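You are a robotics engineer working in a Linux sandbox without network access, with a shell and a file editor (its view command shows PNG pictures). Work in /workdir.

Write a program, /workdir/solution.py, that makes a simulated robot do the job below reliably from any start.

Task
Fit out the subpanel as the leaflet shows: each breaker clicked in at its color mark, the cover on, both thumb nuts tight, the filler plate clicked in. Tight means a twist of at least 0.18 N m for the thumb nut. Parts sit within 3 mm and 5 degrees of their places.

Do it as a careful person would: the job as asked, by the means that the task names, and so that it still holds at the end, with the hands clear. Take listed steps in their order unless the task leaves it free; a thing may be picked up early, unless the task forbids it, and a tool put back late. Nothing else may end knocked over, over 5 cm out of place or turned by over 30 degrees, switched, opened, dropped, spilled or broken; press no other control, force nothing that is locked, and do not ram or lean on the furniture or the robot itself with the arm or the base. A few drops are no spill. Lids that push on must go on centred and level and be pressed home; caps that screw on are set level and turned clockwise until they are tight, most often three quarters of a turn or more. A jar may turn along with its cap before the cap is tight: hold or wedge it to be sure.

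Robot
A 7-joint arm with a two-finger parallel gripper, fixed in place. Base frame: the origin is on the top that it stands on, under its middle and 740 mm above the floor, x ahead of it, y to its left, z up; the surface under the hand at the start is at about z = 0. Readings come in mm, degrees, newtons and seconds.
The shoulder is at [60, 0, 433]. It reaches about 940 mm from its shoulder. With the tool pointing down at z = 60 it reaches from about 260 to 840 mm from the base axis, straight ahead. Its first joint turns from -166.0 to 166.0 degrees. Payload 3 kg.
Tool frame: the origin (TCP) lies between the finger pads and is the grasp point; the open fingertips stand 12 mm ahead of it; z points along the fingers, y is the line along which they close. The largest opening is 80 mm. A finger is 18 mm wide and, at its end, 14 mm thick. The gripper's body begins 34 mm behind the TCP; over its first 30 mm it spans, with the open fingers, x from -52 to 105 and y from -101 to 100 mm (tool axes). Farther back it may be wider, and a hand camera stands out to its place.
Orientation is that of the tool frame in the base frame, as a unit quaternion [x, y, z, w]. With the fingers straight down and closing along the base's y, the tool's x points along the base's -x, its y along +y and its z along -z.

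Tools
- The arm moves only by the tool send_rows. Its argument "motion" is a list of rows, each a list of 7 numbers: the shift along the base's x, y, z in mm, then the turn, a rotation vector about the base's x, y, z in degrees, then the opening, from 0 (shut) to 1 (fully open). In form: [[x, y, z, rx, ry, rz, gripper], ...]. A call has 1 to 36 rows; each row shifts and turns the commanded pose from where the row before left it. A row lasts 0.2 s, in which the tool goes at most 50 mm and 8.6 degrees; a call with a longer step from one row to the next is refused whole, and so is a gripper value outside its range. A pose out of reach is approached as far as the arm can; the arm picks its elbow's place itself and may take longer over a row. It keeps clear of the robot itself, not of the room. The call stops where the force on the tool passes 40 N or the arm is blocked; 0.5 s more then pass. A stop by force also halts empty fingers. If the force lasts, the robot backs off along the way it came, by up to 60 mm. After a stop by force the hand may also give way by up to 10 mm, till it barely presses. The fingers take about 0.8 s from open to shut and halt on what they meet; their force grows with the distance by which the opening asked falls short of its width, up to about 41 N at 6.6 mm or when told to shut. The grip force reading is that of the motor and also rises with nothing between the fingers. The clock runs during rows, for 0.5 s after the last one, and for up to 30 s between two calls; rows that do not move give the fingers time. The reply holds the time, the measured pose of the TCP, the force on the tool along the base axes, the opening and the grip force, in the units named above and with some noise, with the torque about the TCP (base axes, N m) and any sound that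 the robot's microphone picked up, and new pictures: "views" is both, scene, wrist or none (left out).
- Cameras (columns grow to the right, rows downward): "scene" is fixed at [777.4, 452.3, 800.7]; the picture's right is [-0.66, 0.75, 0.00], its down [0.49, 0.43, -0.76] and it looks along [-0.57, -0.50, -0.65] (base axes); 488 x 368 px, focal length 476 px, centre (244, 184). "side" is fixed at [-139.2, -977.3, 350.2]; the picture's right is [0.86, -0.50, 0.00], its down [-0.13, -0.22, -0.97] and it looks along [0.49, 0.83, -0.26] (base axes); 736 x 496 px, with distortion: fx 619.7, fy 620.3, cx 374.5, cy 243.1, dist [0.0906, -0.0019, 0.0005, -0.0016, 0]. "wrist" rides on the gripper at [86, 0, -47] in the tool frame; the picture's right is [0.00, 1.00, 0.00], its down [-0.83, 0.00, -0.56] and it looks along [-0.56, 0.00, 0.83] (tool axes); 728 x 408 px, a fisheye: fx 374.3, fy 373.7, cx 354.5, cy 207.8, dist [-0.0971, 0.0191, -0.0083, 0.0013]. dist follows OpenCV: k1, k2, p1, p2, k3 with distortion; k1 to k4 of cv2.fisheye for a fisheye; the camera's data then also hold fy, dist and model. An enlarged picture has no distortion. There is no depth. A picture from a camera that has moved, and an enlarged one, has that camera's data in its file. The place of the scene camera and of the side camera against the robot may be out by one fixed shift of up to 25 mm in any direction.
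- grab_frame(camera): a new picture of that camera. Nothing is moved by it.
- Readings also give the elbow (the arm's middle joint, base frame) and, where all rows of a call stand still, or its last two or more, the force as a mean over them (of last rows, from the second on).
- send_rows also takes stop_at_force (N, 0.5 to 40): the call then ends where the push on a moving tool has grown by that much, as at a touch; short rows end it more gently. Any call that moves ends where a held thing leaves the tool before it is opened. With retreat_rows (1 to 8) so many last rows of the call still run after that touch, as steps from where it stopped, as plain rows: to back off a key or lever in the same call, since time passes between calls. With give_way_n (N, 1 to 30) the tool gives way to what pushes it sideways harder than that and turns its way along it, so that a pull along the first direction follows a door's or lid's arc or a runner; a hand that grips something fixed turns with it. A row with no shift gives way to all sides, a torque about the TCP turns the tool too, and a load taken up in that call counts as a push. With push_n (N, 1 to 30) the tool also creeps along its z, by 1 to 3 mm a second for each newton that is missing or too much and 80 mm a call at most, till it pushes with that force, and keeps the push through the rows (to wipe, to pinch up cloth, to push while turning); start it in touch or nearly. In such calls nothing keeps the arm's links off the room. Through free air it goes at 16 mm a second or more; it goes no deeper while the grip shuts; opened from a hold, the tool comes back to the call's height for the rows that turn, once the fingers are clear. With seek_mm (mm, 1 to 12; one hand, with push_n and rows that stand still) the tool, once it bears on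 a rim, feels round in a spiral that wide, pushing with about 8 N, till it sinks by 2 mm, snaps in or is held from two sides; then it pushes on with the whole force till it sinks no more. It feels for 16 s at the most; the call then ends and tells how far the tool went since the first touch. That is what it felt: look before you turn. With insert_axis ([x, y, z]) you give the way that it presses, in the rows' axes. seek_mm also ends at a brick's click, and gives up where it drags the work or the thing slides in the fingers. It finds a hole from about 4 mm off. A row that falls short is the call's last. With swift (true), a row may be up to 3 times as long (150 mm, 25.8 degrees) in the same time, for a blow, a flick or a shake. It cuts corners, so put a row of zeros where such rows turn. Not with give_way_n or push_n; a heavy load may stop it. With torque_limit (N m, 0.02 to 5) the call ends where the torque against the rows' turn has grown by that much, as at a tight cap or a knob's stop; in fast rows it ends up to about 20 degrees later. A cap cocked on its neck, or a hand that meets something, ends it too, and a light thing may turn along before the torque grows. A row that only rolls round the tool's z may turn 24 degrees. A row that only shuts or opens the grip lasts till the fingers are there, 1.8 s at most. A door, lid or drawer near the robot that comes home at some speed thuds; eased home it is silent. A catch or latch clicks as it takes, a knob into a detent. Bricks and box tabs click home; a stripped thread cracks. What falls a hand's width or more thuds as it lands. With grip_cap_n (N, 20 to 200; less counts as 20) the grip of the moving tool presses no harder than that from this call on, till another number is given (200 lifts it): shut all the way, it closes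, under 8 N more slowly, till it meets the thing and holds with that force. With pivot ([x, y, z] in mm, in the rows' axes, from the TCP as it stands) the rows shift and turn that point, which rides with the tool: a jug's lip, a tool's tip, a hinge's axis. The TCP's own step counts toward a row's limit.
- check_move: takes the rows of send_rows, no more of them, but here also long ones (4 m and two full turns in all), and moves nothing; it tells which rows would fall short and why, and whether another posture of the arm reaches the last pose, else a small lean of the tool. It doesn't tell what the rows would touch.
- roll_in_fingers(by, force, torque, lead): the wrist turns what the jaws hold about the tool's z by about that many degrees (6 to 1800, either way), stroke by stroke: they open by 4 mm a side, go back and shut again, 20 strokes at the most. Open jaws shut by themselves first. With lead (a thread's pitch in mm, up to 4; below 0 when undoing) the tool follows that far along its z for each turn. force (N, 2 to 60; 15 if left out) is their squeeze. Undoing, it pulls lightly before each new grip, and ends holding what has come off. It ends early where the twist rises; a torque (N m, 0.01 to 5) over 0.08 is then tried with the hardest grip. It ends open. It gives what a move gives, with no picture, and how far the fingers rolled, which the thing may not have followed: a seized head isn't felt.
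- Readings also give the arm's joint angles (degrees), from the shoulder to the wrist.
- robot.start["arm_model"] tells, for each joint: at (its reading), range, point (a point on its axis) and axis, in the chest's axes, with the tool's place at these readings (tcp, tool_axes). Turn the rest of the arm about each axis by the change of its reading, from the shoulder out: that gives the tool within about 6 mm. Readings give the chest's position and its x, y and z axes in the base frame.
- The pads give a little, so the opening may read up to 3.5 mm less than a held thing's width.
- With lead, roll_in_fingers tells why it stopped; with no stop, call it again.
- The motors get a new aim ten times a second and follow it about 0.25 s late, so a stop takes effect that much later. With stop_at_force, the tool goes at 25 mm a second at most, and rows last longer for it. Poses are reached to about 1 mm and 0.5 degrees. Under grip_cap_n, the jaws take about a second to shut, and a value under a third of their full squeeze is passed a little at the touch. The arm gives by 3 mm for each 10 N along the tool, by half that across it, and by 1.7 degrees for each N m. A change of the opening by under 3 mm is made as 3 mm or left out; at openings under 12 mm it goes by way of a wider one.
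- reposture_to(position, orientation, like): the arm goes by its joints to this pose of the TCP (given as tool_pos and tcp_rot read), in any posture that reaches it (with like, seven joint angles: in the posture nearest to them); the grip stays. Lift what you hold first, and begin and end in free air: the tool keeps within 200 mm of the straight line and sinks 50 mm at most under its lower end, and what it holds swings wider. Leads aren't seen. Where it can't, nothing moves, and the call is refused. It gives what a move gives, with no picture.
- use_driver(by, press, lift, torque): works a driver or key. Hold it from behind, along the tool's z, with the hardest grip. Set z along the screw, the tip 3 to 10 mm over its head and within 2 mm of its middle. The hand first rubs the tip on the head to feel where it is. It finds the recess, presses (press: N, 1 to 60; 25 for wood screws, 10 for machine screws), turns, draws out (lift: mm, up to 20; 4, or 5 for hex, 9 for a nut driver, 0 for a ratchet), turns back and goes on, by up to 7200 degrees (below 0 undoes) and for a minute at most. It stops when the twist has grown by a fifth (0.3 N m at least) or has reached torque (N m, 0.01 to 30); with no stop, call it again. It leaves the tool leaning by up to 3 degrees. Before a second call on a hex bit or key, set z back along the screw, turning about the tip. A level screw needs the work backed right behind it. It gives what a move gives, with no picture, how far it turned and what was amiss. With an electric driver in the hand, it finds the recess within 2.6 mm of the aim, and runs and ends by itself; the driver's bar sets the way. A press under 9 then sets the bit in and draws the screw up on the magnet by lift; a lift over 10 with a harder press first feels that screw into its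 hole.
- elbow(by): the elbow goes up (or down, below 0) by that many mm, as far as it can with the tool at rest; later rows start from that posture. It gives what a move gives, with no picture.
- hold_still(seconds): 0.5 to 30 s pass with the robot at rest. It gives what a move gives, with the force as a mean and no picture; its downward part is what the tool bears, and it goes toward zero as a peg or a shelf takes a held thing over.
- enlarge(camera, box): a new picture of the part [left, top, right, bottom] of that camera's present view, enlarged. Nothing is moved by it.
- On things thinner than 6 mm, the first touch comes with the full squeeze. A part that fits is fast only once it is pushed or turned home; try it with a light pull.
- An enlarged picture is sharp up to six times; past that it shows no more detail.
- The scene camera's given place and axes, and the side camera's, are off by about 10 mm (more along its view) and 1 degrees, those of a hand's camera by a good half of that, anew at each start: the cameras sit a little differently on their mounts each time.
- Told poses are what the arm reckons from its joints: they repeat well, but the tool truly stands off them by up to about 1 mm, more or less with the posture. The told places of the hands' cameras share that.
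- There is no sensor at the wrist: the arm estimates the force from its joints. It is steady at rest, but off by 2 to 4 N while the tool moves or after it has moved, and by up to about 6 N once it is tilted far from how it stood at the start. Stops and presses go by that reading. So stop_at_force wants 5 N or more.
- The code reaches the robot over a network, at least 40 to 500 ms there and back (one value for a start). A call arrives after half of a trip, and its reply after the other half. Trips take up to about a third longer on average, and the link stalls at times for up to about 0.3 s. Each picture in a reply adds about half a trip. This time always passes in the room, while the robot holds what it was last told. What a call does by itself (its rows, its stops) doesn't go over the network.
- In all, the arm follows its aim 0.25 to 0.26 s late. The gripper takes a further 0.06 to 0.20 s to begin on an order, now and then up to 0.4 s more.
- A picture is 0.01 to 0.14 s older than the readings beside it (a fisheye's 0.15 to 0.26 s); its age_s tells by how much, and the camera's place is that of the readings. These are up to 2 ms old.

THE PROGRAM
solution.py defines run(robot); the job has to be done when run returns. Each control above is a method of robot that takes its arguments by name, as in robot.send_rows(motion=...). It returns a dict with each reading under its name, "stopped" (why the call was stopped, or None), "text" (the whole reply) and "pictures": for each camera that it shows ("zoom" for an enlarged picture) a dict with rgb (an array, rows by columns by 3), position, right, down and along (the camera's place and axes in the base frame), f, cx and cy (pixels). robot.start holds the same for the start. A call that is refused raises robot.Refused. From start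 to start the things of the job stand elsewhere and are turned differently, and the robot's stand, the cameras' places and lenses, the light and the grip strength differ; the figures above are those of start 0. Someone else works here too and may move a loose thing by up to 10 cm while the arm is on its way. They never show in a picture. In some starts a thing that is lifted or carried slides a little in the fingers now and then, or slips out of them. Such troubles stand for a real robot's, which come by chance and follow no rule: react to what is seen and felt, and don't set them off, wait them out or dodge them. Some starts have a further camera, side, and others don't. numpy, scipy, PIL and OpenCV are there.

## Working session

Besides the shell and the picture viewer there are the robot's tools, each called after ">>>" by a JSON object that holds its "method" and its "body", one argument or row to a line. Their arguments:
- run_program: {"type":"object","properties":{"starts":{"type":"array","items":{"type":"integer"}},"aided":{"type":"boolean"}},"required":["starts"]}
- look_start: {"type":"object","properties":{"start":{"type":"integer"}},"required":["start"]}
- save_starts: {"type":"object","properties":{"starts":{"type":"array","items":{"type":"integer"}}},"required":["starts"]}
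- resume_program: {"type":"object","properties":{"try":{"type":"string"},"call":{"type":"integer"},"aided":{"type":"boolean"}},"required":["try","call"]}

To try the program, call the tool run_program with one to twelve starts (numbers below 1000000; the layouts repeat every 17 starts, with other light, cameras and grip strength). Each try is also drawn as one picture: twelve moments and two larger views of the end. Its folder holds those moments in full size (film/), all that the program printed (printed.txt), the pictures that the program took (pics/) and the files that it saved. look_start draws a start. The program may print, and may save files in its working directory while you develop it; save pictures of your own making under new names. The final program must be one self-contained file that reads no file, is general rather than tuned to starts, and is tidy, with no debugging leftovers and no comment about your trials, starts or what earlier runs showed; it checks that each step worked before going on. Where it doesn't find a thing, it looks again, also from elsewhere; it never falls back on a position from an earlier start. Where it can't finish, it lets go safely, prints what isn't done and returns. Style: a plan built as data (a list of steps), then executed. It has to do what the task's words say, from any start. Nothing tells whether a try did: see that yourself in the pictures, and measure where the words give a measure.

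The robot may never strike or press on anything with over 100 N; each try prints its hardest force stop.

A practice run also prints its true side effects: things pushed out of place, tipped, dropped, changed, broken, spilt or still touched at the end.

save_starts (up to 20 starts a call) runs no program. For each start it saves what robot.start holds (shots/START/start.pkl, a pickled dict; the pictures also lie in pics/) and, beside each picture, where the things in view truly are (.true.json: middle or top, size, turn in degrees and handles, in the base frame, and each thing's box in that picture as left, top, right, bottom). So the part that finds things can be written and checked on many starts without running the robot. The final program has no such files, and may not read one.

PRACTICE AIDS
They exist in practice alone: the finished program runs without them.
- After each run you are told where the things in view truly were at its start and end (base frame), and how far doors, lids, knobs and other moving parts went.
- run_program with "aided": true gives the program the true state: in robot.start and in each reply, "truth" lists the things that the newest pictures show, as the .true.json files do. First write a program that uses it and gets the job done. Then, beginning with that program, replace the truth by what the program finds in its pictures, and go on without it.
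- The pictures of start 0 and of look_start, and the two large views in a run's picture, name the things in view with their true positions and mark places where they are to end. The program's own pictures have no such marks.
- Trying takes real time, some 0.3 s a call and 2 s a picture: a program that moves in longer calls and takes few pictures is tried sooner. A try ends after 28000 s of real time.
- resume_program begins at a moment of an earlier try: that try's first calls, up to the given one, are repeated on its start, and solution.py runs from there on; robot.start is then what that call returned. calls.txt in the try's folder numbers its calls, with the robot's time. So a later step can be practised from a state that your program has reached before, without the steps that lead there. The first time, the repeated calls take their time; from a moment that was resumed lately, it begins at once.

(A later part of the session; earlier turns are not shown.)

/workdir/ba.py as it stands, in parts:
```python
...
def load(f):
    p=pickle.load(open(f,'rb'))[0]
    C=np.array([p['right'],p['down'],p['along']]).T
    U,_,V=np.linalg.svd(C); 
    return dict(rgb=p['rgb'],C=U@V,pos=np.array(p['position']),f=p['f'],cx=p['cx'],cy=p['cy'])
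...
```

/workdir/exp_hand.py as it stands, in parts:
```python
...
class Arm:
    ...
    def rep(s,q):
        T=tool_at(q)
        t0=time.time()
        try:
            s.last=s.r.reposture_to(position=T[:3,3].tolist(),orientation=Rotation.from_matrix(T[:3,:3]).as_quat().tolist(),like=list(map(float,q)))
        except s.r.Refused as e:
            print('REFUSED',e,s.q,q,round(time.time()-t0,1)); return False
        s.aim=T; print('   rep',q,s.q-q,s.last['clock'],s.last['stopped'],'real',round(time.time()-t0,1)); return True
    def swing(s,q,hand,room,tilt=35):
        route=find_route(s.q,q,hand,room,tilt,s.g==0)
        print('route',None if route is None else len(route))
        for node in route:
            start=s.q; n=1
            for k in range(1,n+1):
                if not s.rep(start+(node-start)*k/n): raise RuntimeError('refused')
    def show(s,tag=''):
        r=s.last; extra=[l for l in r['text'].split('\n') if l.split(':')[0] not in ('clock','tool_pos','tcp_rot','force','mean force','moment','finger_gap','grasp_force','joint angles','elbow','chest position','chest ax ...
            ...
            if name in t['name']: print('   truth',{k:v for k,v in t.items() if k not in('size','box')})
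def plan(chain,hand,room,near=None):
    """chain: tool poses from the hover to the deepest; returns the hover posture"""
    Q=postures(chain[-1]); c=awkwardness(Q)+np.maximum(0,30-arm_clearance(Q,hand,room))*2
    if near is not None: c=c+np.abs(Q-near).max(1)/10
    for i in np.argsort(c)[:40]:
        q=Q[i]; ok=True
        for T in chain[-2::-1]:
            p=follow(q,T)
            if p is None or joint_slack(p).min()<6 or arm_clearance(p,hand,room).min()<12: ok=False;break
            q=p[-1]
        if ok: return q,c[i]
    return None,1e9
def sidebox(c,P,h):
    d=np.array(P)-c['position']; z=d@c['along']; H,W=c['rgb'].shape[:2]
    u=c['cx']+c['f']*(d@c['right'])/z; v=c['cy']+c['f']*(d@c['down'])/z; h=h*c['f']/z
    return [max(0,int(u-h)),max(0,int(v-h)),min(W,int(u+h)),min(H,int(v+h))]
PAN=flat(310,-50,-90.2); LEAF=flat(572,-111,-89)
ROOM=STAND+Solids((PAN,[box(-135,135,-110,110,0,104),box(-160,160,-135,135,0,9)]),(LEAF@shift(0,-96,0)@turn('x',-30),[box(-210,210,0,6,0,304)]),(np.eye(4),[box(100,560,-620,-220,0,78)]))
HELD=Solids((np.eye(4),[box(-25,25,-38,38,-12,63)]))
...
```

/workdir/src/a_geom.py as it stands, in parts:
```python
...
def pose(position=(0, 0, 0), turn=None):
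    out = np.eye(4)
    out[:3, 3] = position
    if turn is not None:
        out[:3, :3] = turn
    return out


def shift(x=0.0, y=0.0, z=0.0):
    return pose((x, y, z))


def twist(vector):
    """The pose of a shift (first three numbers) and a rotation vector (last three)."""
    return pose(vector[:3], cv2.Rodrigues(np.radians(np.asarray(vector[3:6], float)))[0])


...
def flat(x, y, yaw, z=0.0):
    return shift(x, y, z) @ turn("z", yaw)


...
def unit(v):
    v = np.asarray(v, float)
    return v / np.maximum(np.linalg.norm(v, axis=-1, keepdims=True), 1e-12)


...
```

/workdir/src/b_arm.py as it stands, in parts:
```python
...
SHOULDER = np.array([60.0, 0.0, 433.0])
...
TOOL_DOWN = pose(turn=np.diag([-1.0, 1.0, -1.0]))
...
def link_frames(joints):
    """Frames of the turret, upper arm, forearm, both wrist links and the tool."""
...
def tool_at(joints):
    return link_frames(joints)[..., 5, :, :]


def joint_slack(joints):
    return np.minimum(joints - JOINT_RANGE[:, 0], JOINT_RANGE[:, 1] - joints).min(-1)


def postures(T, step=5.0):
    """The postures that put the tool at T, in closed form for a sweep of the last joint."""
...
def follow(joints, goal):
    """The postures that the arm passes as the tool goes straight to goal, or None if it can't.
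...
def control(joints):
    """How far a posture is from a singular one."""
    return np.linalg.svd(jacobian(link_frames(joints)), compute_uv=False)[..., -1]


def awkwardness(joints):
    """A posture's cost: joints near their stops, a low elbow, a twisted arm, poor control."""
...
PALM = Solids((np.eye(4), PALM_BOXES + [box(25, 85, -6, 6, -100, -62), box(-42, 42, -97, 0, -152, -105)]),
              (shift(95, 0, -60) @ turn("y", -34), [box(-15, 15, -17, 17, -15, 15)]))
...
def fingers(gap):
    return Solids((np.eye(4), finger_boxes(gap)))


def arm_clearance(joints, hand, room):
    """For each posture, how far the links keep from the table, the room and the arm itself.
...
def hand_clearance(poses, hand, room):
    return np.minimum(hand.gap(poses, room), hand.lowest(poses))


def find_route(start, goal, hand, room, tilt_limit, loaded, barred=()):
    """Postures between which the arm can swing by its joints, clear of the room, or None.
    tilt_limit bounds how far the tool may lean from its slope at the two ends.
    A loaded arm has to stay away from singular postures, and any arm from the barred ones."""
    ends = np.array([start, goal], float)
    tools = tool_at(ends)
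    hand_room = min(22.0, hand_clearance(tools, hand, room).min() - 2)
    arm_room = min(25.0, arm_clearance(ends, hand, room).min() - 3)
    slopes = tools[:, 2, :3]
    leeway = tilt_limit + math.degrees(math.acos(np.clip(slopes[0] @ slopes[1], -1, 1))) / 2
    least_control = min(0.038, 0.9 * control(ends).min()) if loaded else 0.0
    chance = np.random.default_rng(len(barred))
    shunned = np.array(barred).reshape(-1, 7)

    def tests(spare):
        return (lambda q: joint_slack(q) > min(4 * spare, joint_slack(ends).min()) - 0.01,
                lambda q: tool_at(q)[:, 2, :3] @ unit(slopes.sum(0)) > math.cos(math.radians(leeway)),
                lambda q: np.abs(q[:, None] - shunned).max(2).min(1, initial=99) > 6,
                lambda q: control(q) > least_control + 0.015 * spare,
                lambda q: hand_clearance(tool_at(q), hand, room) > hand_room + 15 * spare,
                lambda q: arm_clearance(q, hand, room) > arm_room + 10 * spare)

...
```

```bash
cd /workdir && cat > t4.py <<'E'
exec(open('src/a_geom.py').read()+open('src/b_arm.py').read()+open('exp_hand.py').read())
import glob
rows=[]
for f in sorted(glob.glob('runs/013_*/hops.pkl')):
  for ok,a,b,got,dt,rt,gap in pickle.load(open(f,'rb')):
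    P=np.linspace(a,b,41); T=tool_at(P); F=link_frames(P)
    zs=T[:,:3,2]; lin=unit(np.linspace(zs[0],zs[-1],41)); dev=np.degrees(np.arccos(np.clip((zs*lin).sum(1),-1,1))).max()
    p=T[:,:3,3]; pd=np.linalg.norm(p-np.linspace(p[0],p[-1],41),axis=1).max()
    rows.append((ok,a,b,control(P).min(),float(control(b)),dev,pd,joint_slack(b),np.degrees(np.arccos(-zs[:,2])).max(),dt,rt,np.abs(got-b).max(),min(p[0,2],p[-1,2])-p[:,2].min()))
print(len(rows))
for r in sorted(rows,key=lambda r:r[3]):
    if not r[0] or r[3]<.045: print('OK' if r[0] else 'NO',r[1].astype(int),r[2].astype(int),'smin %.3f end %.3f ang %.0f pos %.0f slack %.0f tilt %.0f dt %.1f rt %.1f err %.0f sink %.0f'%r[3:])
E
python3 t4.py | tr -s ' '
```

```text
238
OK [ -90 -3 49 154 84 -6 -180] [ -86 -2 57 153 100 -16 -177] smin 0.000 end 0.020 ang 0 pos 3 slack 17 tilt 30 dt 1.5 rt 5.1 err 4 sink 0
OK [ -90 6 50 148 97 -15 -206] [ -94 -3 53 154 85 -5 -180] smin 0.000 end 0.019 ang 1 pos 3 slack 19 tilt 29 dt 1.7 rt 5.6 err 4 sink 0
OK [ -56 -3 -11 149 116 0 -186] [ -73 4 9 156 83 -12 -158] smin 0.000 end 0.007 ang 2 pos 9 slack 18 tilt 33 dt 2.3 rt 6.6 err 6 sink 0
OK [104 0 -77 172 9 0 26] [115 5 -48 164 58 2 58] smin 0.001 end 0.018 ang 1 pos 22 slack 10 tilt 11 dt 2.9 rt 9.2 err 1 sink 0
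NO [ -9 10 -48 153 153 -10 -100] [ 20 -2 -67 158 126 -12 -170] smin 0.001 end 0.010 ang 1 pos 8 slack 15 tilt 17 dt 0.0 rt 1.8 err 70 sink 0
NO [ -2 6 28 153 -94 4 -6] [ 2 -1 26 165 -66 -8 31] smin 0.002 end 0.003 ang 1 pos 7 slack 8 tilt 21 dt 0.0 rt 1.3 err 38 sink 0
OK [ 26 7 -20 168 8 -24 -21] [ 86 0 -58 172 12 0 23] smin 0.002 end 0.002 ang 1 pos 13 slack 2 tilt 30 dt 5.0 rt 14.5 err 19 sink 0
OK [ 29 6 35 160 21 -17 -16] [ 24 4 -56 144 -149 -6 102] smin 0.002 end 0.013 ang 12 pos 167 slack 14 tilt 32 dt 8.1 rt 29.2 err 9 sink 3
NO [ -16 0 -46 155 -54 8 -178] [ -18 4 -35 154 -114 -16 -57] smin 0.002 end 0.025 ang 7 pos 33 slack 17 tilt 23 dt 0.0 rt 1.8 err 121 sink 0
NO [ 0 11 12 161 94 -24 13] [ 5 2 6 152 74 -8 88] smin 0.003 end 0.008 ang 1 pos 11 slack 21 tilt 28 dt 0.0 rt 1.2 err 74 sink 0
OK [ 5 1 -30 165 -96 -27 6] [-37 2 -30 165 -66 -9 -8] smin 0.003 end 0.004 ang 7 pos 49 slack 8 tilt 28 dt 2.2 rt 8.0 err 6 sink 0
NO [ -56 -3 -11 149 116 0 -186] [ -83 5 15 149 144 -17 -132] smin 0.004 end 0.049 ang 3 pos 13 slack 16 tilt 33 dt 0.0 rt 1.5 err 54 sink 0
OK [ -67 4 2 154 87 -11 -162] [ -64 0 11 158 94 -12 -164] smin 0.004 end 0.007 ang 0 pos 3 slack 16 tilt 24 dt 1.4 rt 5.0 err 4 sink 0
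OK [-31 2 -36 166 -67 -9 -8] [-28 0 -41 164 -70 -13 17] smin 0.004 end 0.012 ang 0 pos 1 slack 10 tilt 24 dt 1.9 rt 7.4 err 4 sink 0
OK [116 1 -51 164 60 0 80] [120 5 -65 164 84 -12 87] smin 0.004 end 0.010 ang 2 pos 10 slack 10 tilt 23 dt 1.7 rt 5.2 err 8 sink 0
NO [ -6 1 12 153 -24 19 -24] [ 40 8 50 151 109 -19 -33] smin 0.005 end 0.036 ang 15 pos 143 slack 13 tilt 26 dt 0.0 rt 2.0 err 134 sink 0
OK [ 36 3 -57 166 -37 -15 34] [ 77 0 -20 169 -73 -2 64] smin 0.006 end 0.019 ang 6 pos 101 slack 5 tilt 25 dt 3.4 rt 9.2 err 8 sink 0
OK [ -60 0 8 159 91 -12 -160] [ -66 3 47 148 127 -9 -177] smin 0.006 end 0.011 ang 2 pos 22 slack 23 tilt 23 dt 2.3 rt 7.6 err 3 sink 3
NO [-11 12 -33 150 138 -26 -48] [ 0 10 -16 148 47 9 -96] smin 0.006 end 0.070 ang 17 pos 90 slack 26 tilt 25 dt 0.0 rt 2.0 err 91 sink 0
NO [ 23 10 -63 157 129 6 -87] [ -17 -4 -62 158 22 -3 -145] smin 0.006 end 0.012 ang 4 pos 18 slack 16 tilt 27 dt 0.0 rt 1.2 err 107 sink 0
OK [-26 2 -42 161 9 -9 -87] [-45 -1 -21 153 66 11 -97] smin 0.006 end 0.065 ang 5 pos 20 slack 21 tilt 26 dt 2.7 rt 8.6 err 10 sink 0
NO [-11 5 56 170 -4 -25 -94] [ -15 -3 41 159 45 19 -142] smin 0.006 end 0.120 ang 12 pos 42 slack 14 tilt 33 dt 0.0 rt 1.5 err 50 sink 6
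NO [ 0 11 12 161 94 -24 13] [ 19 0 -18 154 130 2 -104] smin 0.007 end 0.056 ang 6 pos 23 slack 20 tilt 27 dt 0.0 rt 1.6 err 118 sink 0
NO [ 49 0 -22 166 -23 8 21] [ 56 6 -28 168 79 -31 91] smin 0.008 end 0.057 ang 16 pos 69 slack 2 tilt 36 dt 0.0 rt 2.2 err 103 sink 0
OK [ -77 12 54 151 118 1 -195] [ -92 6 51 148 96 -15 -205] smin 0.010 end 0.018 ang 1 pos 10 slack 3 tilt 27 dt 1.8 rt 6.4 err 2 sink 0
NO [-56 9 -1 163 -13 -23 -57] [-61 5 -12 151 -67 -8 -89] smin 0.010 end 0.011 ang 3 pos 20 slack 22 tilt 31 dt 0.0 rt 2.0 err 54 sink 0
NO [-99 19 33 151 -43 -13 -92] [-101 20 40 151 -93 -13 -110] smin 0.010 end 0.012 ang 1 pos 15 slack 19 tilt 30 dt 0.0 rt 0.8 err 50 sink 0
OK [ 23 3 -57 145 -142 -6 93] [ -9 7 -51 154 -89 15 112] smin 0.010 end 0.085 ang 7 pos 35 slack 6 tilt 30 dt 3.1 rt 11.5 err 1 sink 0
NO [ 75 7 -57 169 -24 -21 4] [122 0 -36 167 69 -12 4] smin 0.011 end 0.011 ang 4 pos 54 slack 7 tilt 27 dt 0.0 rt 2.4 err 94 sink 0
OK [-16 20 -35 159 58 -22 -77] [ -13 16 -26 152 97 -13 -149] smin 0.012 end 0.012 ang 1 pos 9 slack 20 tilt 34 dt 2.6 rt 9.2 err 4 sink 0
NO [ -17 15 -22 152 96 -14 -148] [-11 16 -22 140 128 1 -54] smin 0.012 end 0.069 ang 2 pos 10 slack 33 tilt 25 dt 0.0 rt 1.9 err 94 sink 3
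NO [ 0 11 12 161 94 -24 13] [-10 1 49 170 5 2 -21] smin 0.012 end 0.012 ang 13 pos 77 slack 4 tilt 23 dt 0.0 rt 2.0 err 88 sink 0
OK [116 5 -49 164 57 2 58] [120 1 -55 164 63 0 78] smin 0.012 end 0.012 ang 0 pos 1 slack 10 tilt 15 dt 1.6 rt 4.9 err 4 sink 0
OK [ -67 4 47 147 129 -9 -179] [ -55 13 34 136 159 -25 -161] smin 0.012 end 0.100 ang 2 pos 7 slack 5 tilt 23 dt 1.9 rt 6.4 err 3 sink 0
OK [112 4 -57 164 84 -14 87] [118 5 -49 162 113 -13 50] smin 0.012 end 0.018 ang 0 pos 3 slack 12 tilt 23 dt 2.0 rt 6.8 err 3 sink 0
OK [117 4 -47 162 111 -13 52] [122 4 -39 165 79 -13 52] smin 0.012 end 0.014 ang 1 pos 9 slack 9 tilt 21 dt 1.9 rt 5.8 err 0 sink 0
OK [-32 0 -37 165 -66 -13 13] [-50 6 -35 164 -13 -9 -5] smin 0.013 end 0.035 ang 3 pos 27 slack 10 tilt 24 dt 2.4 rt 8.3 err 5 sink 0
OK [-20 12 -28 151 65 -4 -18] [ -8 11 -40 150 111 -9 -12] smin 0.013 end 0.023 ang 1 pos 10 slack 24 tilt 24 dt 1.8 rt 6.5 err 3 sink 0
NO [-33 16 -33 156 55 -10 -92] [-32 3 10 160 101 -17 -54] smin 0.014 end 0.026 ang 2 pos 29 slack 13 tilt 23 dt 0.0 rt 1.7 err 46 sink 1
OK [ -17 15 -22 152 96 -14 -148] [ 0 13 -57 150 144 -16 -132] smin 0.014 end 0.063 ang 2 pos 19 slack 16 tilt 24 dt 3.0 rt 10.0 err 11 sink 0
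NO [ 4 7 0 159 -51 -14 -114] [ 2 7 2 158 -64 -2 -150] smin 0.014 end 0.026 ang 1 pos 3 slack 16 tilt 25 dt 0.0 rt 0.8 err 35 sink 0
OK [122 4 -39 165 79 -14 52] [117 3 -41 168 78 -18 87] smin 0.014 end 0.025 ang 0 pos 1 slack 5 tilt 24 dt 2.1 rt 6.5 err 6 sink 0
NO [ -58 -2 9 153 77 21 -110] [ -15 4 -2 161 51 -5 -199] smin 0.014 end 0.014 ang 5 pos 9 slack 9 tilt 32 dt 0.0 rt 1.0 err 89 sink 0
OK [ -6 12 -42 150 109 -8 -10] [-11 14 -14 153 94 -19 -17] smin 0.015 end 0.031 ang 1 pos 4 slack 14 tilt 25 dt 1.8 rt 5.8 err 1 sink 0
OK [ 22 12 18 158 -16 -11 -101] [ 3 7 5 164 -54 -8 -76] smin 0.015 end 0.015 ang 1 pos 14 slack 10 tilt 22 dt 2.4 rt 7.4 err 2 sink 0
OK [ 14 -3 6 162 163 -6 -79] [ 6 0 -3 162 147 -10 -90] smin 0.015 end 0.020 ang 0 pos 4 slack 12 tilt 14 dt 1.4 rt 4.0 err 2 sink 0
NO [ 2 7 6 164 -53 -8 -77] [-37 3 0 159 -8 -4 -15] smin 0.015 end 0.026 ang 4 pos 62 slack 14 tilt 21 dt 0.0 rt 1.1 err 62 sink 0
OK [ 2 7 6 164 -53 -8 -77] [ 3 7 0 159 -51 -14 -115] smin 0.015 end 0.027 ang 0 pos 2 slack 15 tilt 25 dt 1.9 rt 5.3 err 1 sink 0
OK [-23 11 -2 166 22 -28 -20] [-29 2 -37 161 13 -9 -90] smin 0.015 end 0.015 ang 2 pos 25 slack 12 tilt 31 dt 2.8 rt 9.8 err 4 sink 0
NO [ 36 3 -57 166 -37 -15 34] [ 36 9 -66 155 -61 14 110] smin 0.016 end 0.070 ang 3 pos 15 slack 8 tilt 25 dt 0.0 rt 1.9 err 76 sink 2
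NO [-11 14 -14 153 93 -19 -16] [-40 1 0 156 8 2 51] smin 0.016 end 0.061 ang 7 pos 33 slack 17 tilt 25 dt 0.0 rt 1.3 err 86 sink 0
NO [-70 4 -5 167 2 -19 -71] [ -85 5 6 156 -54 -2 -128] smin 0.016 end 0.023 ang 4 pos 20 slack 18 tilt 28 dt 0.0 rt 1.8 err 57 sink 0
NO [ 14 -3 6 162 163 -6 -79] [ 39 -4 -1 167 96 20 -43] smin 0.017 end 0.080 ang 9 pos 38 slack 6 tilt 28 dt 0.0 rt 1.4 err 67 sink 0
OK [-20 -2 21 170 125 -30 -50] [ 18 -3 4 163 159 -6 -74] smin 0.017 end 0.017 ang 1 pos 12 slack 5 tilt 26 dt 2.2 rt 7.7 err 5 sink 0
OK [ 69 0 -12 169 -70 -2 61] [ 84 -4 -18 166 -80 10 43] smin 0.018 end 0.059 ang 1 pos 3 slack 8 tilt 19 dt 1.7 rt 6.2 err 3 sink 0
OK [ 31 -3 -50 163 96 -27 88] [ 61 1 -34 163 79 -15 82] smin 0.018 end 0.018 ang 5 pos 42 slack 11 tilt 29 dt 2.6 rt 9.1 err 11 sink 0
OK [ 50 1 -23 162 80 -15 80] [ 51 5 -44 169 -38 -24 103] smin 0.018 end 0.066 ang 8 pos 63 slack 4 tilt 31 dt 5.8 rt 22.4 err 5 sink 0
NO [ -82 -2 54 154 99 -16 -175] [ -95 7 -1 152 -58 -14 -124] smin 0.018 end 0.023 ang 9 pos 110 slack 19 tilt 39 dt 0.0 rt 2.1 err 158 sink 0
NO [ 19 0 -9 164 6 -14 35] [ 21 13 -41 149 47 7 -56] smin 0.018 end 0.054 ang 4 pos 26 slack 25 tilt 31 dt 0.0 rt 2.1 err 92 sink 0
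OK [-41 15 0 166 16 -30 -83] [-14 1 24 161 -5 -9 -79] smin 0.018 end 0.018 ang 6 pos 66 slack 13 tilt 28 dt 2.6 rt 8.0 err 2 sink 0
OK [-12 1 22 161 -4 -9 -80] [ 39 10 32 160 -17 -20 -78] smin 0.018 end 0.059 ang 6 pos 77 slack 12 tilt 33 dt 2.5 rt 7.6 err 0 sink 0
NO [ 36 3 -57 166 -37 -15 34] [ 1 2 -54 168 -49 -14 110] smin 0.018 end 0.020 ang 0 pos 11 slack 5 tilt 25 dt 0.0 rt 2.0 err 76 sink 0
NO [ 75 7 -57 169 -24 -21 4] [ 2 3 -62 153 -25 3 -82] smin 0.018 end 0.027 ang 7 pos 114 slack 20 tilt 26 dt 0.0 rt 2.3 err 87 sink 0
NO [-18 3 -5 166 16 -17 -97] [ -27 3 -6 162 -45 0 -135] smin 0.019 end 0.034 ang 4 pos 21 slack 11 tilt 27 dt 0.0 rt 0.9 err 62 sink 0
NO [ -9 10 -48 153 153 -10 -100] [ -2 8 -44 155 78 -17 -166] smin 0.019 end 0.024 ang 4 pos 35 slack 16 tilt 32 dt 0.0 rt 1.3 err 75 sink 0
NO [ -6 12 -42 150 109 -8 -10] [-30 6 -15 146 131 -9 12] smin 0.019 end 0.019 ang 1 pos 6 slack 23 tilt 24 dt 0.0 rt 1.5 err 27 sink 3
OK [-17 -1 6 155 8 4 34] [ -8 9 -39 156 56 -4 -39] smin 0.020 end 0.020 ang 4 pos 48 slack 17 tilt 21 dt 3.8 rt 11.7 err 3 sink 0
OK [ -82 -2 54 154 99 -16 -175] [ -95 1 57 153 92 -22 -181] smin 0.020 end 0.039 ang 0 pos 1 slack 11 tilt 32 dt 1.7 rt 5.2 err 9 sink 0
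OK [ 41 0 -46 165 -34 2 45] [ 37 7 -43 167 -60 -13 53] smin 0.021 end 0.026 ang 2 pos 8 slack 6 tilt 15 dt 1.9 rt 7.0 err 2 sink 0
NO [-70 4 -5 167 2 -19 -71] [-37 1 14 161 90 -16 12] smin 0.021 end 0.021 ang 3 pos 41 slack 12 tilt 28 dt 0.0 rt 1.9 err 88 sink 0
NO [ 38 15 -62 169 80 -20 33] [ -6 10 -57 152 41 10 75] smin 0.021 end 0.040 ang 2 pos 31 slack 21 tilt 35 dt 0.0 rt 2.3 err 44 sink 9
OK [ 8 0 -5 161 148 -10 -91] [ 0 0 18 170 88 -30 -75] smin 0.021 end 0.056 ang 7 pos 34 slack 2 tilt 32 dt 2.2 rt 7.3 err 17 sink 0
OK [ 35 4 -48 168 -53 -21 45] [ 29 2 -50 166 -34 -14 32] smin 0.022 end 0.022 ang 1 pos 6 slack 7 tilt 25 dt 1.7 rt 6.3 err 7 sink 0
OK [ 48 4 -22 164 -46 2 16] [ 84 5 -66 172 -15 -22 -14] smin 0.022 end 0.022 ang 4 pos 14 slack 1 tilt 27 dt 3.7 rt 11.1 err 7 sink 0
OK [ -6 7 -22 154 -55 14 114] [ 60 0 -65 165 -34 3 44] smin 0.022 end 0.022 ang 2 pos 14 slack 8 tilt 18 dt 3.1 rt 11.0 err 19 sink 0
OK [-77 9 52 161 -2 0 -25] [-97 -3 30 153 -38 6 -35] smin 0.023 end 0.043 ang 3 pos 33 slack 20 tilt 24 dt 1.5 rt 5.3 err 5 sink 0
OK [-85 13 23 156 -56 -23 -33] [-101 15 33 153 -64 -6 -66] smin 0.023 end 0.024 ang 0 pos 3 slack 21 tilt 35 dt 3.3 rt 10.1 err 1 sink 0
OK [-101 15 33 153 -65 -6 -66] [-100 19 35 152 -40 -13 -95] smin 0.024 end 0.057 ang 1 pos 4 slack 20 tilt 29 dt 1.4 rt 5.3 err 3 sink 0
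OK [-11 12 -33 150 138 -26 -48] [ 0 3 -47 156 116 0 -77] smin 0.024 end 0.054 ang 3 pos 13 slack 17 tilt 24 dt 1.9 rt 6.2 err 3 sink 0
NO [ 31 11 37 160 15 -11 -21] [ 57 0 20 158 -100 13 61] smin 0.024 end 0.077 ang 11 pos 57 slack 15 tilt 26 dt 0.0 rt 1.9 err 116 sink 1
OK [-99 4 19 159 36 13 -30] [-98 6 32 155 45 -8 0] smin 0.024 end 0.024 ang 0 pos 6 slack 18 tilt 25 dt 2.0 rt 6.9 err 1 sink 0
OK [-98 6 32 155 46 -8 -1] [-96 3 39 149 58 19 12] smin 0.024 end 0.133 ang 0 pos 9 slack 25 tilt 26 dt 1.5 rt 4.6 err 3 sink 4
OK [ -8 11 -22 148 49 15 41] [-20 12 -29 150 68 -4 -20] smin 0.024 end 0.024 ang 3 pos 18 slack 23 tilt 22 dt 2.5 rt 9.4 err 3 sink 0
OK [-26 -2 19 161 125 -15 -34] [-20 0 53 164 97 -26 -18] smin 0.025 end 0.046 ang 4 pos 17 slack 6 tilt 28 dt 1.8 rt 6.6 err 14 sink 0
OK [-45 -1 11 167 137 -22 30] [ -8 -2 1 162 120 -15 -28] smin 0.025 end 0.025 ang 3 pos 19 slack 11 tilt 17 dt 2.2 rt 8.1 err 18 sink 0
OK [ 78 4 -59 173 -10 -22 -19] [ 77 7 -59 169 -26 -21 6] smin 0.025 end 0.035 ang 0 pos 1 slack 5 tilt 27 dt 1.7 rt 5.1 err 3 sink 0
OK [ 36 7 -41 168 -58 -13 51] [ 39 5 -52 168 -53 -21 46] smin 0.026 end 0.049 ang 0 pos 2 slack 6 tilt 25 dt 1.4 rt 4.7 err 4 sink 0
OK [ 78 -3 -10 169 -19 -2 20] [ 80 -4 -9 169 -17 -5 33] smin 0.027 end 0.029 ang 0 pos 0 slack 5 tilt 21 dt 1.5 rt 5.2 err 4 sink 0
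OK [ 75 6 -9 168 27 -11 -63] [ 69 3 -30 168 75 -21 -70] smin 0.027 end 0.031 ang 4 pos 37 slack 5 tilt 26 dt 2.4 rt 8.1 err 1 sink 0
NO [-47 6 -40 164 -18 -10 -1] [-53 -2 -16 159 -98 15 31] smin 0.028 end 0.079 ang 9 pos 41 slack 15 tilt 29 dt 0.0 rt 1.7 err 80 sink 5
NO [-11 14 -14 153 93 -19 -16] [ -9 13 -40 155 -22 -13 88] smin 0.028 end 0.068 ang 6 pos 54 slack 19 tilt 31 dt 0.0 rt 1.2 err 116 sink 0
OK [-47 8 -24 147 8 24 0] [-35 15 -31 156 57 -10 -94] smin 0.028 end 0.028 ang 7 pos 29 slack 17 tilt 23 dt 3.7 rt 11.8 err 2 sink 4
OK [ 75 7 -57 169 -24 -21 4] [ 39 15 -63 168 83 -20 31] smin 0.029 end 0.029 ang 16 pos 133 slack 5 tilt 35 dt 4.7 rt 10.5 err 2 sink 0
NO [-39 14 14 141 110 -30 -12] [-33 15 -12 140 135 13 -37] smin 0.030 end 0.116 ang 8 pos 27 slack 28 tilt 35 dt 0.0 rt 1.8 err 44 sink 3
OK [ -8 8 -52 154 -89 15 112] [ 5 10 -68 166 42 -20 80] smin 0.030 end 0.031 ang 16 pos 81 slack 7 tilt 33 dt 4.4 rt 15.3 err 2 sink 1
OK [ 3 9 -66 166 42 -20 79] [ 33 -3 -52 163 96 -27 89] smin 0.030 end 0.059 ang 3 pos 28 slack 5 tilt 34 dt 3.3 rt 12.0 err 2 sink 0
OK [-33 16 -33 156 55 -10 -92] [-27 18 -29 155 49 -17 -78] smin 0.030 end 0.050 ang 1 pos 3 slack 15 tilt 30 dt 1.4 rt 3.9 err 1 sink 0
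OK [ 81 -5 -15 166 -80 10 43] [ 82 -3 -13 170 -16 -2 17] smin 0.030 end 0.030 ang 3 pos 17 slack 4 tilt 19 dt 2.7 rt 9.5 err 4 sink 0
OK [ 49 0 -22 166 -23 8 21] [ 43 1 -4 164 -34 0 25] smin 0.031 end 0.031 ang 1 pos 5 slack 9 tilt 14 dt 2.2 rt 5.0 err 11 sink 0
OK [ 38 15 -62 169 80 -20 33] [ 27 5 -26 169 58 -23 16] smin 0.031 end 0.039 ang 1 pos 18 slack 4 tilt 35 dt 3.0 rt 7.7 err 1 sink 6
OK [ 81 -4 -9 169 -12 -5 30] [ 49 0 -22 165 -24 8 22] smin 0.031 end 0.089 ang 2 pos 29 slack 8 tilt 21 dt 2.1 rt 7.9 err 1 sink 0
OK [-11 14 -14 153 93 -19 -16] [-54 -1 19 167 138 -21 30] smin 0.031 end 0.054 ang 1 pos 12 slack 6 tilt 25 dt 2.8 rt 9.7 err 9 sink 2
OK [ 68 3 -29 168 76 -21 -71] [ 75 5 -17 172 69 -23 -80] smin 0.031 end 0.037 ang 0 pos 3 slack 1 tilt 26 dt 1.4 rt 5.4 err 2 sink 0
OK [-77 9 50 159 -14 13 -52] [-80 9 53 161 -7 0 -21] smin 0.033 end 0.033 ang 0 pos 2 slack 13 tilt 15 dt 1.6 rt 5.7 err 5 sink 0
OK [ 4 9 17 154 37 0 -85] [-14 6 60 170 0 -26 -97] smin 0.033 end 0.033 ang 5 pos 23 slack 4 tilt 34 dt 2.2 rt 9.1 err 4 sink 0
OK [ -82 0 1 155 25 0 -108] [ -78 2 9 155 17 1 -122] smin 0.033 end 0.054 ang 0 pos 3 slack 18 tilt 26 dt 1.2 rt 4.1 err 4 sink 0
NO [ -26 -3 -40 161 -97 24 -195] [ -21 4 -6 164 0 -4 -129] smin 0.033 end 0.034 ang 7 pos 32 slack 10 tilt 32 dt 0.0 rt 1.8 err 98 sink 1
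NO [-70 4 -5 167 2 -19 -71] [ -54 4 22 161 4 2 -202] smin 0.034 end 0.049 ang 3 pos 33 slack 6 tilt 28 dt 0.0 rt 1.9 err 132 sink 0
OK [-47 6 -40 164 -18 -10 -1] [-44 8 -27 160 -14 -11 -4] smin 0.034 end 0.054 ang 0 pos 4 slack 13 tilt 22 dt 1.7 rt 4.5 err 7 sink 0
OK [ 76 5 -19 172 68 -23 -80] [ 56 7 -42 158 76 -20 -156] smin 0.034 end 0.034 ang 1 pos 26 slack 12 tilt 33 dt 3.0 rt 12.6 err 1 sink 0
OK [-44 0 -31 163 -48 25 -72] [-17 -1 -68 155 42 27 -32] smin 0.034 end 0.034 ang 9 pos 4 slack 19 tilt 20 dt 3.1 rt 11.6 err 7 sink 0
OK [-99 19 33 151 -43 -13 -92] [-74 5 20 165 -4 -8 -97] smin 0.034 end 0.034 ang 1 pos 7 slack 9 tilt 29 dt 1.8 rt 5.4 err 14 sink 1
NO [-12 22 -32 154 52 -16 -57] [ -6 13 -46 154 104 -25 -30] smin 0.035 end 0.060 ang 4 pos 26 slack 8 tilt 36 dt 0.0 rt 1.2 err 52 sink 0
OK [-11 5 56 170 -4 -25 -94] [ -6 12 -2 168 -95 -28 -47] smin 0.035 end 0.055 ang 3 pos 38 slack 4 tilt 33 dt 3.8 rt 12.0 err 1 sink 0
OK [ 68 6 0 169 5 -16 -58] [ 67 6 -1 168 32 -12 -67] smin 0.035 end 0.035 ang 1 pos 5 slack 6 tilt 21 dt 1.6 rt 6.9 err 8 sink 0
OK [ 32 3 36 160 -7 9 -123] [ 33 11 35 160 11 -11 -18] smin 0.036 end 0.061 ang 2 pos 8 slack 14 tilt 22 dt 3.9 rt 14.4 err 3 sink 0
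OK [ -79 0 4 154 34 5 -129] [ -90 0 10 155 26 0 -109] smin 0.037 end 0.037 ang 0 pos 1 slack 18 tilt 26 dt 1.3 rt 5.0 err 9 sink 0
OK [-49 -3 -36 165 3 7 4] [-42 -3 0 153 37 27 60] smin 0.038 end 0.155 ang 2 pos 35 slack 21 tilt 18 dt 2.6 rt 9.5 err 1 sink 0
OK [ 13 3 29 162 -22 7 -16] [ 31 -4 17 158 0 4 -20] smin 0.038 end 0.062 ang 1 pos 5 slack 15 tilt 22 dt 1.5 rt 5.4 err 1 sink 0
OK [ 27 5 -26 169 60 -23 15] [ 27 9 -33 170 36 -24 0] smin 0.038 end 0.049 ang 0 pos 2 slack 4 tilt 30 dt 1.7 rt 4.9 err 5 sink 0
NO [-70 4 -5 167 2 -19 -71] [-49 1 13 160 154 -25 -35] smin 0.038 end 0.095 ang 12 pos 91 slack 8 tilt 30 dt 0.0 rt 2.7 err 153 sink 0
OK [ -66 26 28 129 124 -29 -149] [ -83 15 59 148 126 -1 -206] smin 0.038 end 0.038 ang 2 pos 13 slack 3 tilt 25 dt 3.8 rt 13.5 err 10 sink 0
OK [-52 -1 -19 161 12 8 13] [-49 -2 -36 164 3 7 4] smin 0.038 end 0.038 ang 0 pos 3 slack 9 tilt 11 dt 1.6 rt 5.5 err 1 sink 0
OK [ -9 1 34 156 -31 9 -19] [ 13 3 29 162 -22 7 -16] smin 0.039 end 0.039 ang 1 pos 7 slack 11 tilt 15 dt 1.7 rt 5.7 err 0 sink 0
OK [ 54 1 -14 164 -31 0 23] [ 45 4 -20 164 -47 2 16] smin 0.039 end 0.050 ang 0 pos 3 slack 10 tilt 13 dt 1.7 rt 5.3 err 3 sink 0
OK [ -86 1 48 153 93 -22 -181] [ -87 4 52 172 79 -27 -163] smin 0.039 end 0.048 ang 0 pos 6 slack 1 tilt 32 dt 1.7 rt 5.4 err 5 sink 0
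OK [-49 13 0 145 86 -22 -32] [-44 12 20 147 82 -25 -51] smin 0.040 end 0.051 ang 1 pos 12 slack 8 tilt 32 dt 1.6 rt 5.7 err 3 sink 0
OK [-36 6 -30 149 50 18 22] [-48 1 46 152 -53 9 28] smin 0.041 end 0.041 ang 9 pos 99 slack 22 tilt 22 dt 3.6 rt 12.2 err 16 sink 0
OK [ 1 7 0 148 115 12 -105] [ -60 -3 -6 149 116 0 -186] smin 0.041 end 0.041 ang 8 pos 90 slack 22 tilt 33 dt 4.5 rt 16.2 err 4 sink 0
OK [-39 14 14 141 110 -30 -12] [-50 13 1 145 85 -22 -32] smin 0.042 end 0.042 ang 1 pos 11 slack 10 tilt 31 dt 1.8 rt 6.0 err 1 sink 0
OK [-35 -2 -31 153 64 10 -96] [ -8 1 -55 155 -54 7 -178] smin 0.042 end 0.069 ang 5 pos 27 slack 19 tilt 26 dt 4.1 rt 15.6 err 9 sink 0
OK [ 0 11 12 161 94 -24 13] [ 8 8 1 161 67 -22 -22] smin 0.042 end 0.043 ang 1 pos 4 slack 10 tilt 28 dt 2.5 rt 6.5 err 3 sink 0
OK [ 13 19 -30 135 140 -15 -65] [ 14 14 -25 138 126 -14 -73] smin 0.042 end 0.042 ang 0 pos 1 slack 19 tilt 27 dt 1.3 rt 4.9 err 2 sink 0
OK [ 20 -2 -13 162 11 3 -89] [ 30 3 37 160 -8 9 -122] smin 0.043 end 0.043 ang 2 pos 65 slack 13 tilt 17 dt 3.4 rt 11.5 err 1 sink 0
OK [ -9 3 57 153 48 12 14] [-79 10 52 158 -16 13 -50] smin 0.043 end 0.043 ang 3 pos 77 slack 15 tilt 21 dt 2.7 rt 9.6 err 2 sink 0
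OK [-12 0 45 154 -75 6 6] [-18 0 53 155 -92 9 8] smin 0.044 end 0.061 ang 0 pos 1 slack 19 tilt 27 dt 1.4 rt 4.6 err 7 sink 0
OK [ -45 0 18 152 77 19 -138] [ -89 5 34 151 85 1 -187] smin 0.044 end 0.044 ang 3 pos 24 slack 22 tilt 30 dt 2.2 rt 8.5 err 9 sink 0
OK [-47 9 52 147 -98 10 -49] [-36 8 68 151 -2 25 -2] smin 0.044 end 0.044 ang 5 pos 30 slack 23 tilt 28 dt 3.4 rt 13.1 err 1 sink 0
OK [ -80 4 25 151 84 2 -186] [-42 7 54 152 107 6 -92] smin 0.044 end 0.044 ang 5 pos 76 slack 21 tilt 27 dt 5.9 rt 20.8 err 2 sink 0
OK [-24 -1 -61 155 42 27 -32] [ -1 0 -59 156 93 8 -143] smin 0.044 end 0.055 ang 3 pos 18 slack 17 tilt 25 dt 3.5 rt 12.3 err 9 sink 0
OK [ 0 11 -60 155 80 8 -6] [ -8 11 -22 148 48 15 41] smin 0.045 end 0.088 ang 2 pos 26 slack 26 tilt 18 dt 2.1 rt 8.1 err 1 sink 0
NO [-70 4 -5 167 2 -19 -71] [-38 10 50 162 64 -29 31] smin 0.074 end 0.074 ang 4 pos 87 slack 4 tilt 30 dt 0.0 rt 1.8 err 102 sink 0
```

```bash
cd /workdir && python3 - <<'E'
s=open('src/b_arm.py').read()
s=s.replace("least_control = min(0.038, 0.9 * control(ends).min()) if loaded else 0.0","least_control = min(0.046, 0.9 * control(ends).min()) if loaded else 0.0")
s=s.replace("joint_slack(q) > min(4 * spare, joint_slack(ends).min()) - 0.01","joint_slack(q) > min(9 * spare, joint_slack(ends).min()) - 0.01")
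open('src/b_arm.py','w').write(s)
s=open('exp_hand.py').read()
i=s.index('def plan('); j=s.index('def sidebox')
s=s[:i]+'''def plan(chain,hand,room,near=None,lean=(0,),w=10):
    """chain: tool poses from the hover to the deepest; returns the hover posture"""
    Q=postures(chain[-1]); c=awkwardness(Q)+np.maximum(0,30-arm_clearance(Q,hand,room))*2
    if near is not None: c=c+np.abs(Q-near)[:,:6].max(1)/w+np.abs(Q-near)[:,6]/30
    best=(None,1e9); n=0
    for i in np.argsort(c)[:40]:
      for t in lean:
        q=Q[i]; ok=True
        for k,T in enumerate(chain[-2::-1]):
            if k==len(chain)-2 and t: T=pose(T[:3,3])@twist(np.r_[0,0,0,t*unit((T[:3,3]-SHOULDER)*[1,1,0])])@pose(turn=T[:3,:3])
            p=follow(q,T)
            if p is None or joint_slack(p).min()<2 or arm_clearance(p,hand,room).min()<12: ok=False;break
            q=p[-1]
        if ok:
            n+=1; cc=(c[i]+awkwardness(q))/2
            if cc<best[1]: best=(q,cc)
      if n>=4: break
    return best
'''+s[j:]
s=s.replace('''        route=find_route(s.q,q,hand,room,tilt,s.g==0)
        print('route',None if route is None else len(route))
        for node in route:
            start=s.q; n=1
            for k in range(1,n+1):
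                if not s.rep(start+(node-start)*k/n): raise RuntimeError('refused')
''','''        barred=[]
        for tries in range(6):
            route=find_route(s.q,q,hand,room,tilt,s.g==0,barred)
            print('route',None if route is None else len(route))
            for node in route:
                if not s.rep(node): barred.append((s.q+node)/2); break
            else: return
        raise RuntimeError('refused')
''').replace('tilt=35','tilt=32')
open('exp_hand.py','w').write(s)
E
cat > t1.py <<'E'
exec(open('src/a_geom.py').read()+open('src/b_arm.py').read()+open('exp_hand.py').read())
hand=PALM+fingers(42)
for X in (-89,0,63):
  for yaw in (0,180):
    G=flat(183,-428,-80+yaw,200)@TOOL_DOWN
    q0,_=plan([G,G],hand,ROOM)
    T=PAN@flat(X,-30,yaw,102)@TOOL_DOWN; t=time.time(); q,c=plan([shift(z=88)@T,shift(z=25)@T,T],hand,ROOM,q0,(-8,0,8))
    print(X,yaw,q,round(c),round(float(control(q)),3),round(time.time()-t,3)); t=time.time()
    print('    ',q0,np.array(find_route(q0,q,hand+HELD,ROOM,32,True)).round().tolist(),round(time.time()-t,3))
grip=shift(0,27,16.5)@TOOL_DOWN; T=PAN@shift(z=90.3)@grip
print(plan([shift(z=36)@T,T],PALM+fingers(10),ROOM,np.array([8,10,33,160,-26,12,-201]),w=2))
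E
python3 t1.py
```

```text
-89 0 [ 14.6   7.4  12.8 157.9 151.3 -19.6 -35. ] 25 0.074 0.031AttributeError: 'NoneType' object has no attribute 'rint'

The above exception was the direct cause of the following exception:

Traceback (most recent call last):
  File "/workdir/t1.py", line 9, in <module>
    print('    ',q0,np.array(find_route(q0,q,hand+HELD,ROOM,32,True)).round().tolist(),round(time.time()-t,3))
                    ~~~~~~~~~~~~~~~~~~~~~~~~~~~~~~~~~~~~~~~~~~~~~~~~~~~~~~~^^
TypeError: loop of ufunc does not support argument 0 of type NoneType which has no callable rint method
```

```bash
cd /workdir && cat > t2.py <<'E'
exec(open('src/a_geom.py').read()+open('src/b_arm.py').read()+open('exp_hand.py').read())
np.set_printoptions(precision=3)
hand=PALM+fingers(42)+HELD
s=np.array([-77,10,3,148,-1,22,7.]); g=np.array([14.6,7.4,12.8,157.9,151.3,-19.6,-35])
for A in ([-10,10,0,155,152,10,-30],[-10,15,0,150,155,8,-30],[-10,12,-10,150,155,8,-30]):
  for a,b in ((s,np.array(A)),(np.array(A),g)):
    P=np.linspace(a,b,12); T=tool_at(P)
    print(control(P),'\n',np.degrees(np.arccos(-T[:,2,2])).round(),hand_clearance(T,hand,ROOM).round(),arm_clearance(P,hand,ROOM).round())
  print()
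E
python3 t2.py
```

```text
[0.216 0.201 0.158 0.128 0.109 0.097 0.09  0.086 0.085 0.086 0.09  0.097] 
 [ 0.  5. 10. 14. 17. 20. 22. 24. 25. 25. 25. 24.] [ 57.  52.  47.  42.  37.  32.  27.  19.  -4. -15. -19. -23.] [126. 125. 123. 122. 121. 119. 118. 117. 115. 114. 113. 106.]
[0.097 0.084 0.071 0.059 0.048 0.039 0.035 0.037 0.044 0.054 0.064 0.075] 
 [24. 22. 19. 17. 14. 12. 10.  8.  6.  6.  6.  8.] [-23. -22. -20. -17. -14. -10.  -6.  -0.   4.   9.  14.  19.] [106.  99.  93.  88.  83.  77.  72.  68.  64.  60.  55.  49.]

[0.216 0.2   0.158 0.128 0.109 0.097 0.09  0.086 0.085 0.087 0.092 0.102] 
 [ 0.  5. 10. 14. 17. 20. 22. 23. 24. 24. 24. 22.] [ 57.  51.  45.  39.  34.  27.  21.  14.  -9. -25. -31. -36.] [126. 126. 125. 125. 125. 124. 124. 123. 123. 123. 121. 116.]
[0.102 0.09  0.079 0.067 0.058 0.05  0.046 0.047 0.051 0.058 0.066 0.075] 
 [22. 20. 18. 15. 13. 11.  9.  7.  6.  6.  6.  8.] [-36. -33. -29. -25. -21. -15. -10.  -4.   2.   7.  13.  19.] [116. 117. 109. 102.  95.  88.  81.  75.  69.  63.  56.  49.]

[0.216 0.198 0.154 0.124 0.106 0.095 0.089 0.086 0.086 0.089 0.095 0.102] 
 [ 0.  5. 10. 14. 17. 20. 23. 24. 25. 26. 26. 25.] [ 57.  53.  50.  46.  43.  38.  34.  29.  24.  11.  -9. -16.] [126. 126. 125. 125. 125. 124. 124. 123. 123. 123. 122. 122.]
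[0.102 0.09  0.077 0.065 0.054 0.046 0.042 0.044 0.05  0.058 0.066 0.075] 
 [25. 23. 20. 18. 15. 13. 10.  8.  7.  6.  7.  8.] [-16. -16. -15. -13. -11.  -8.  -4.   1.   5.   9.  14.  19.] [122. 120. 117. 109. 101.  92.  84.  77.  71.  65.  57.  49.]
```

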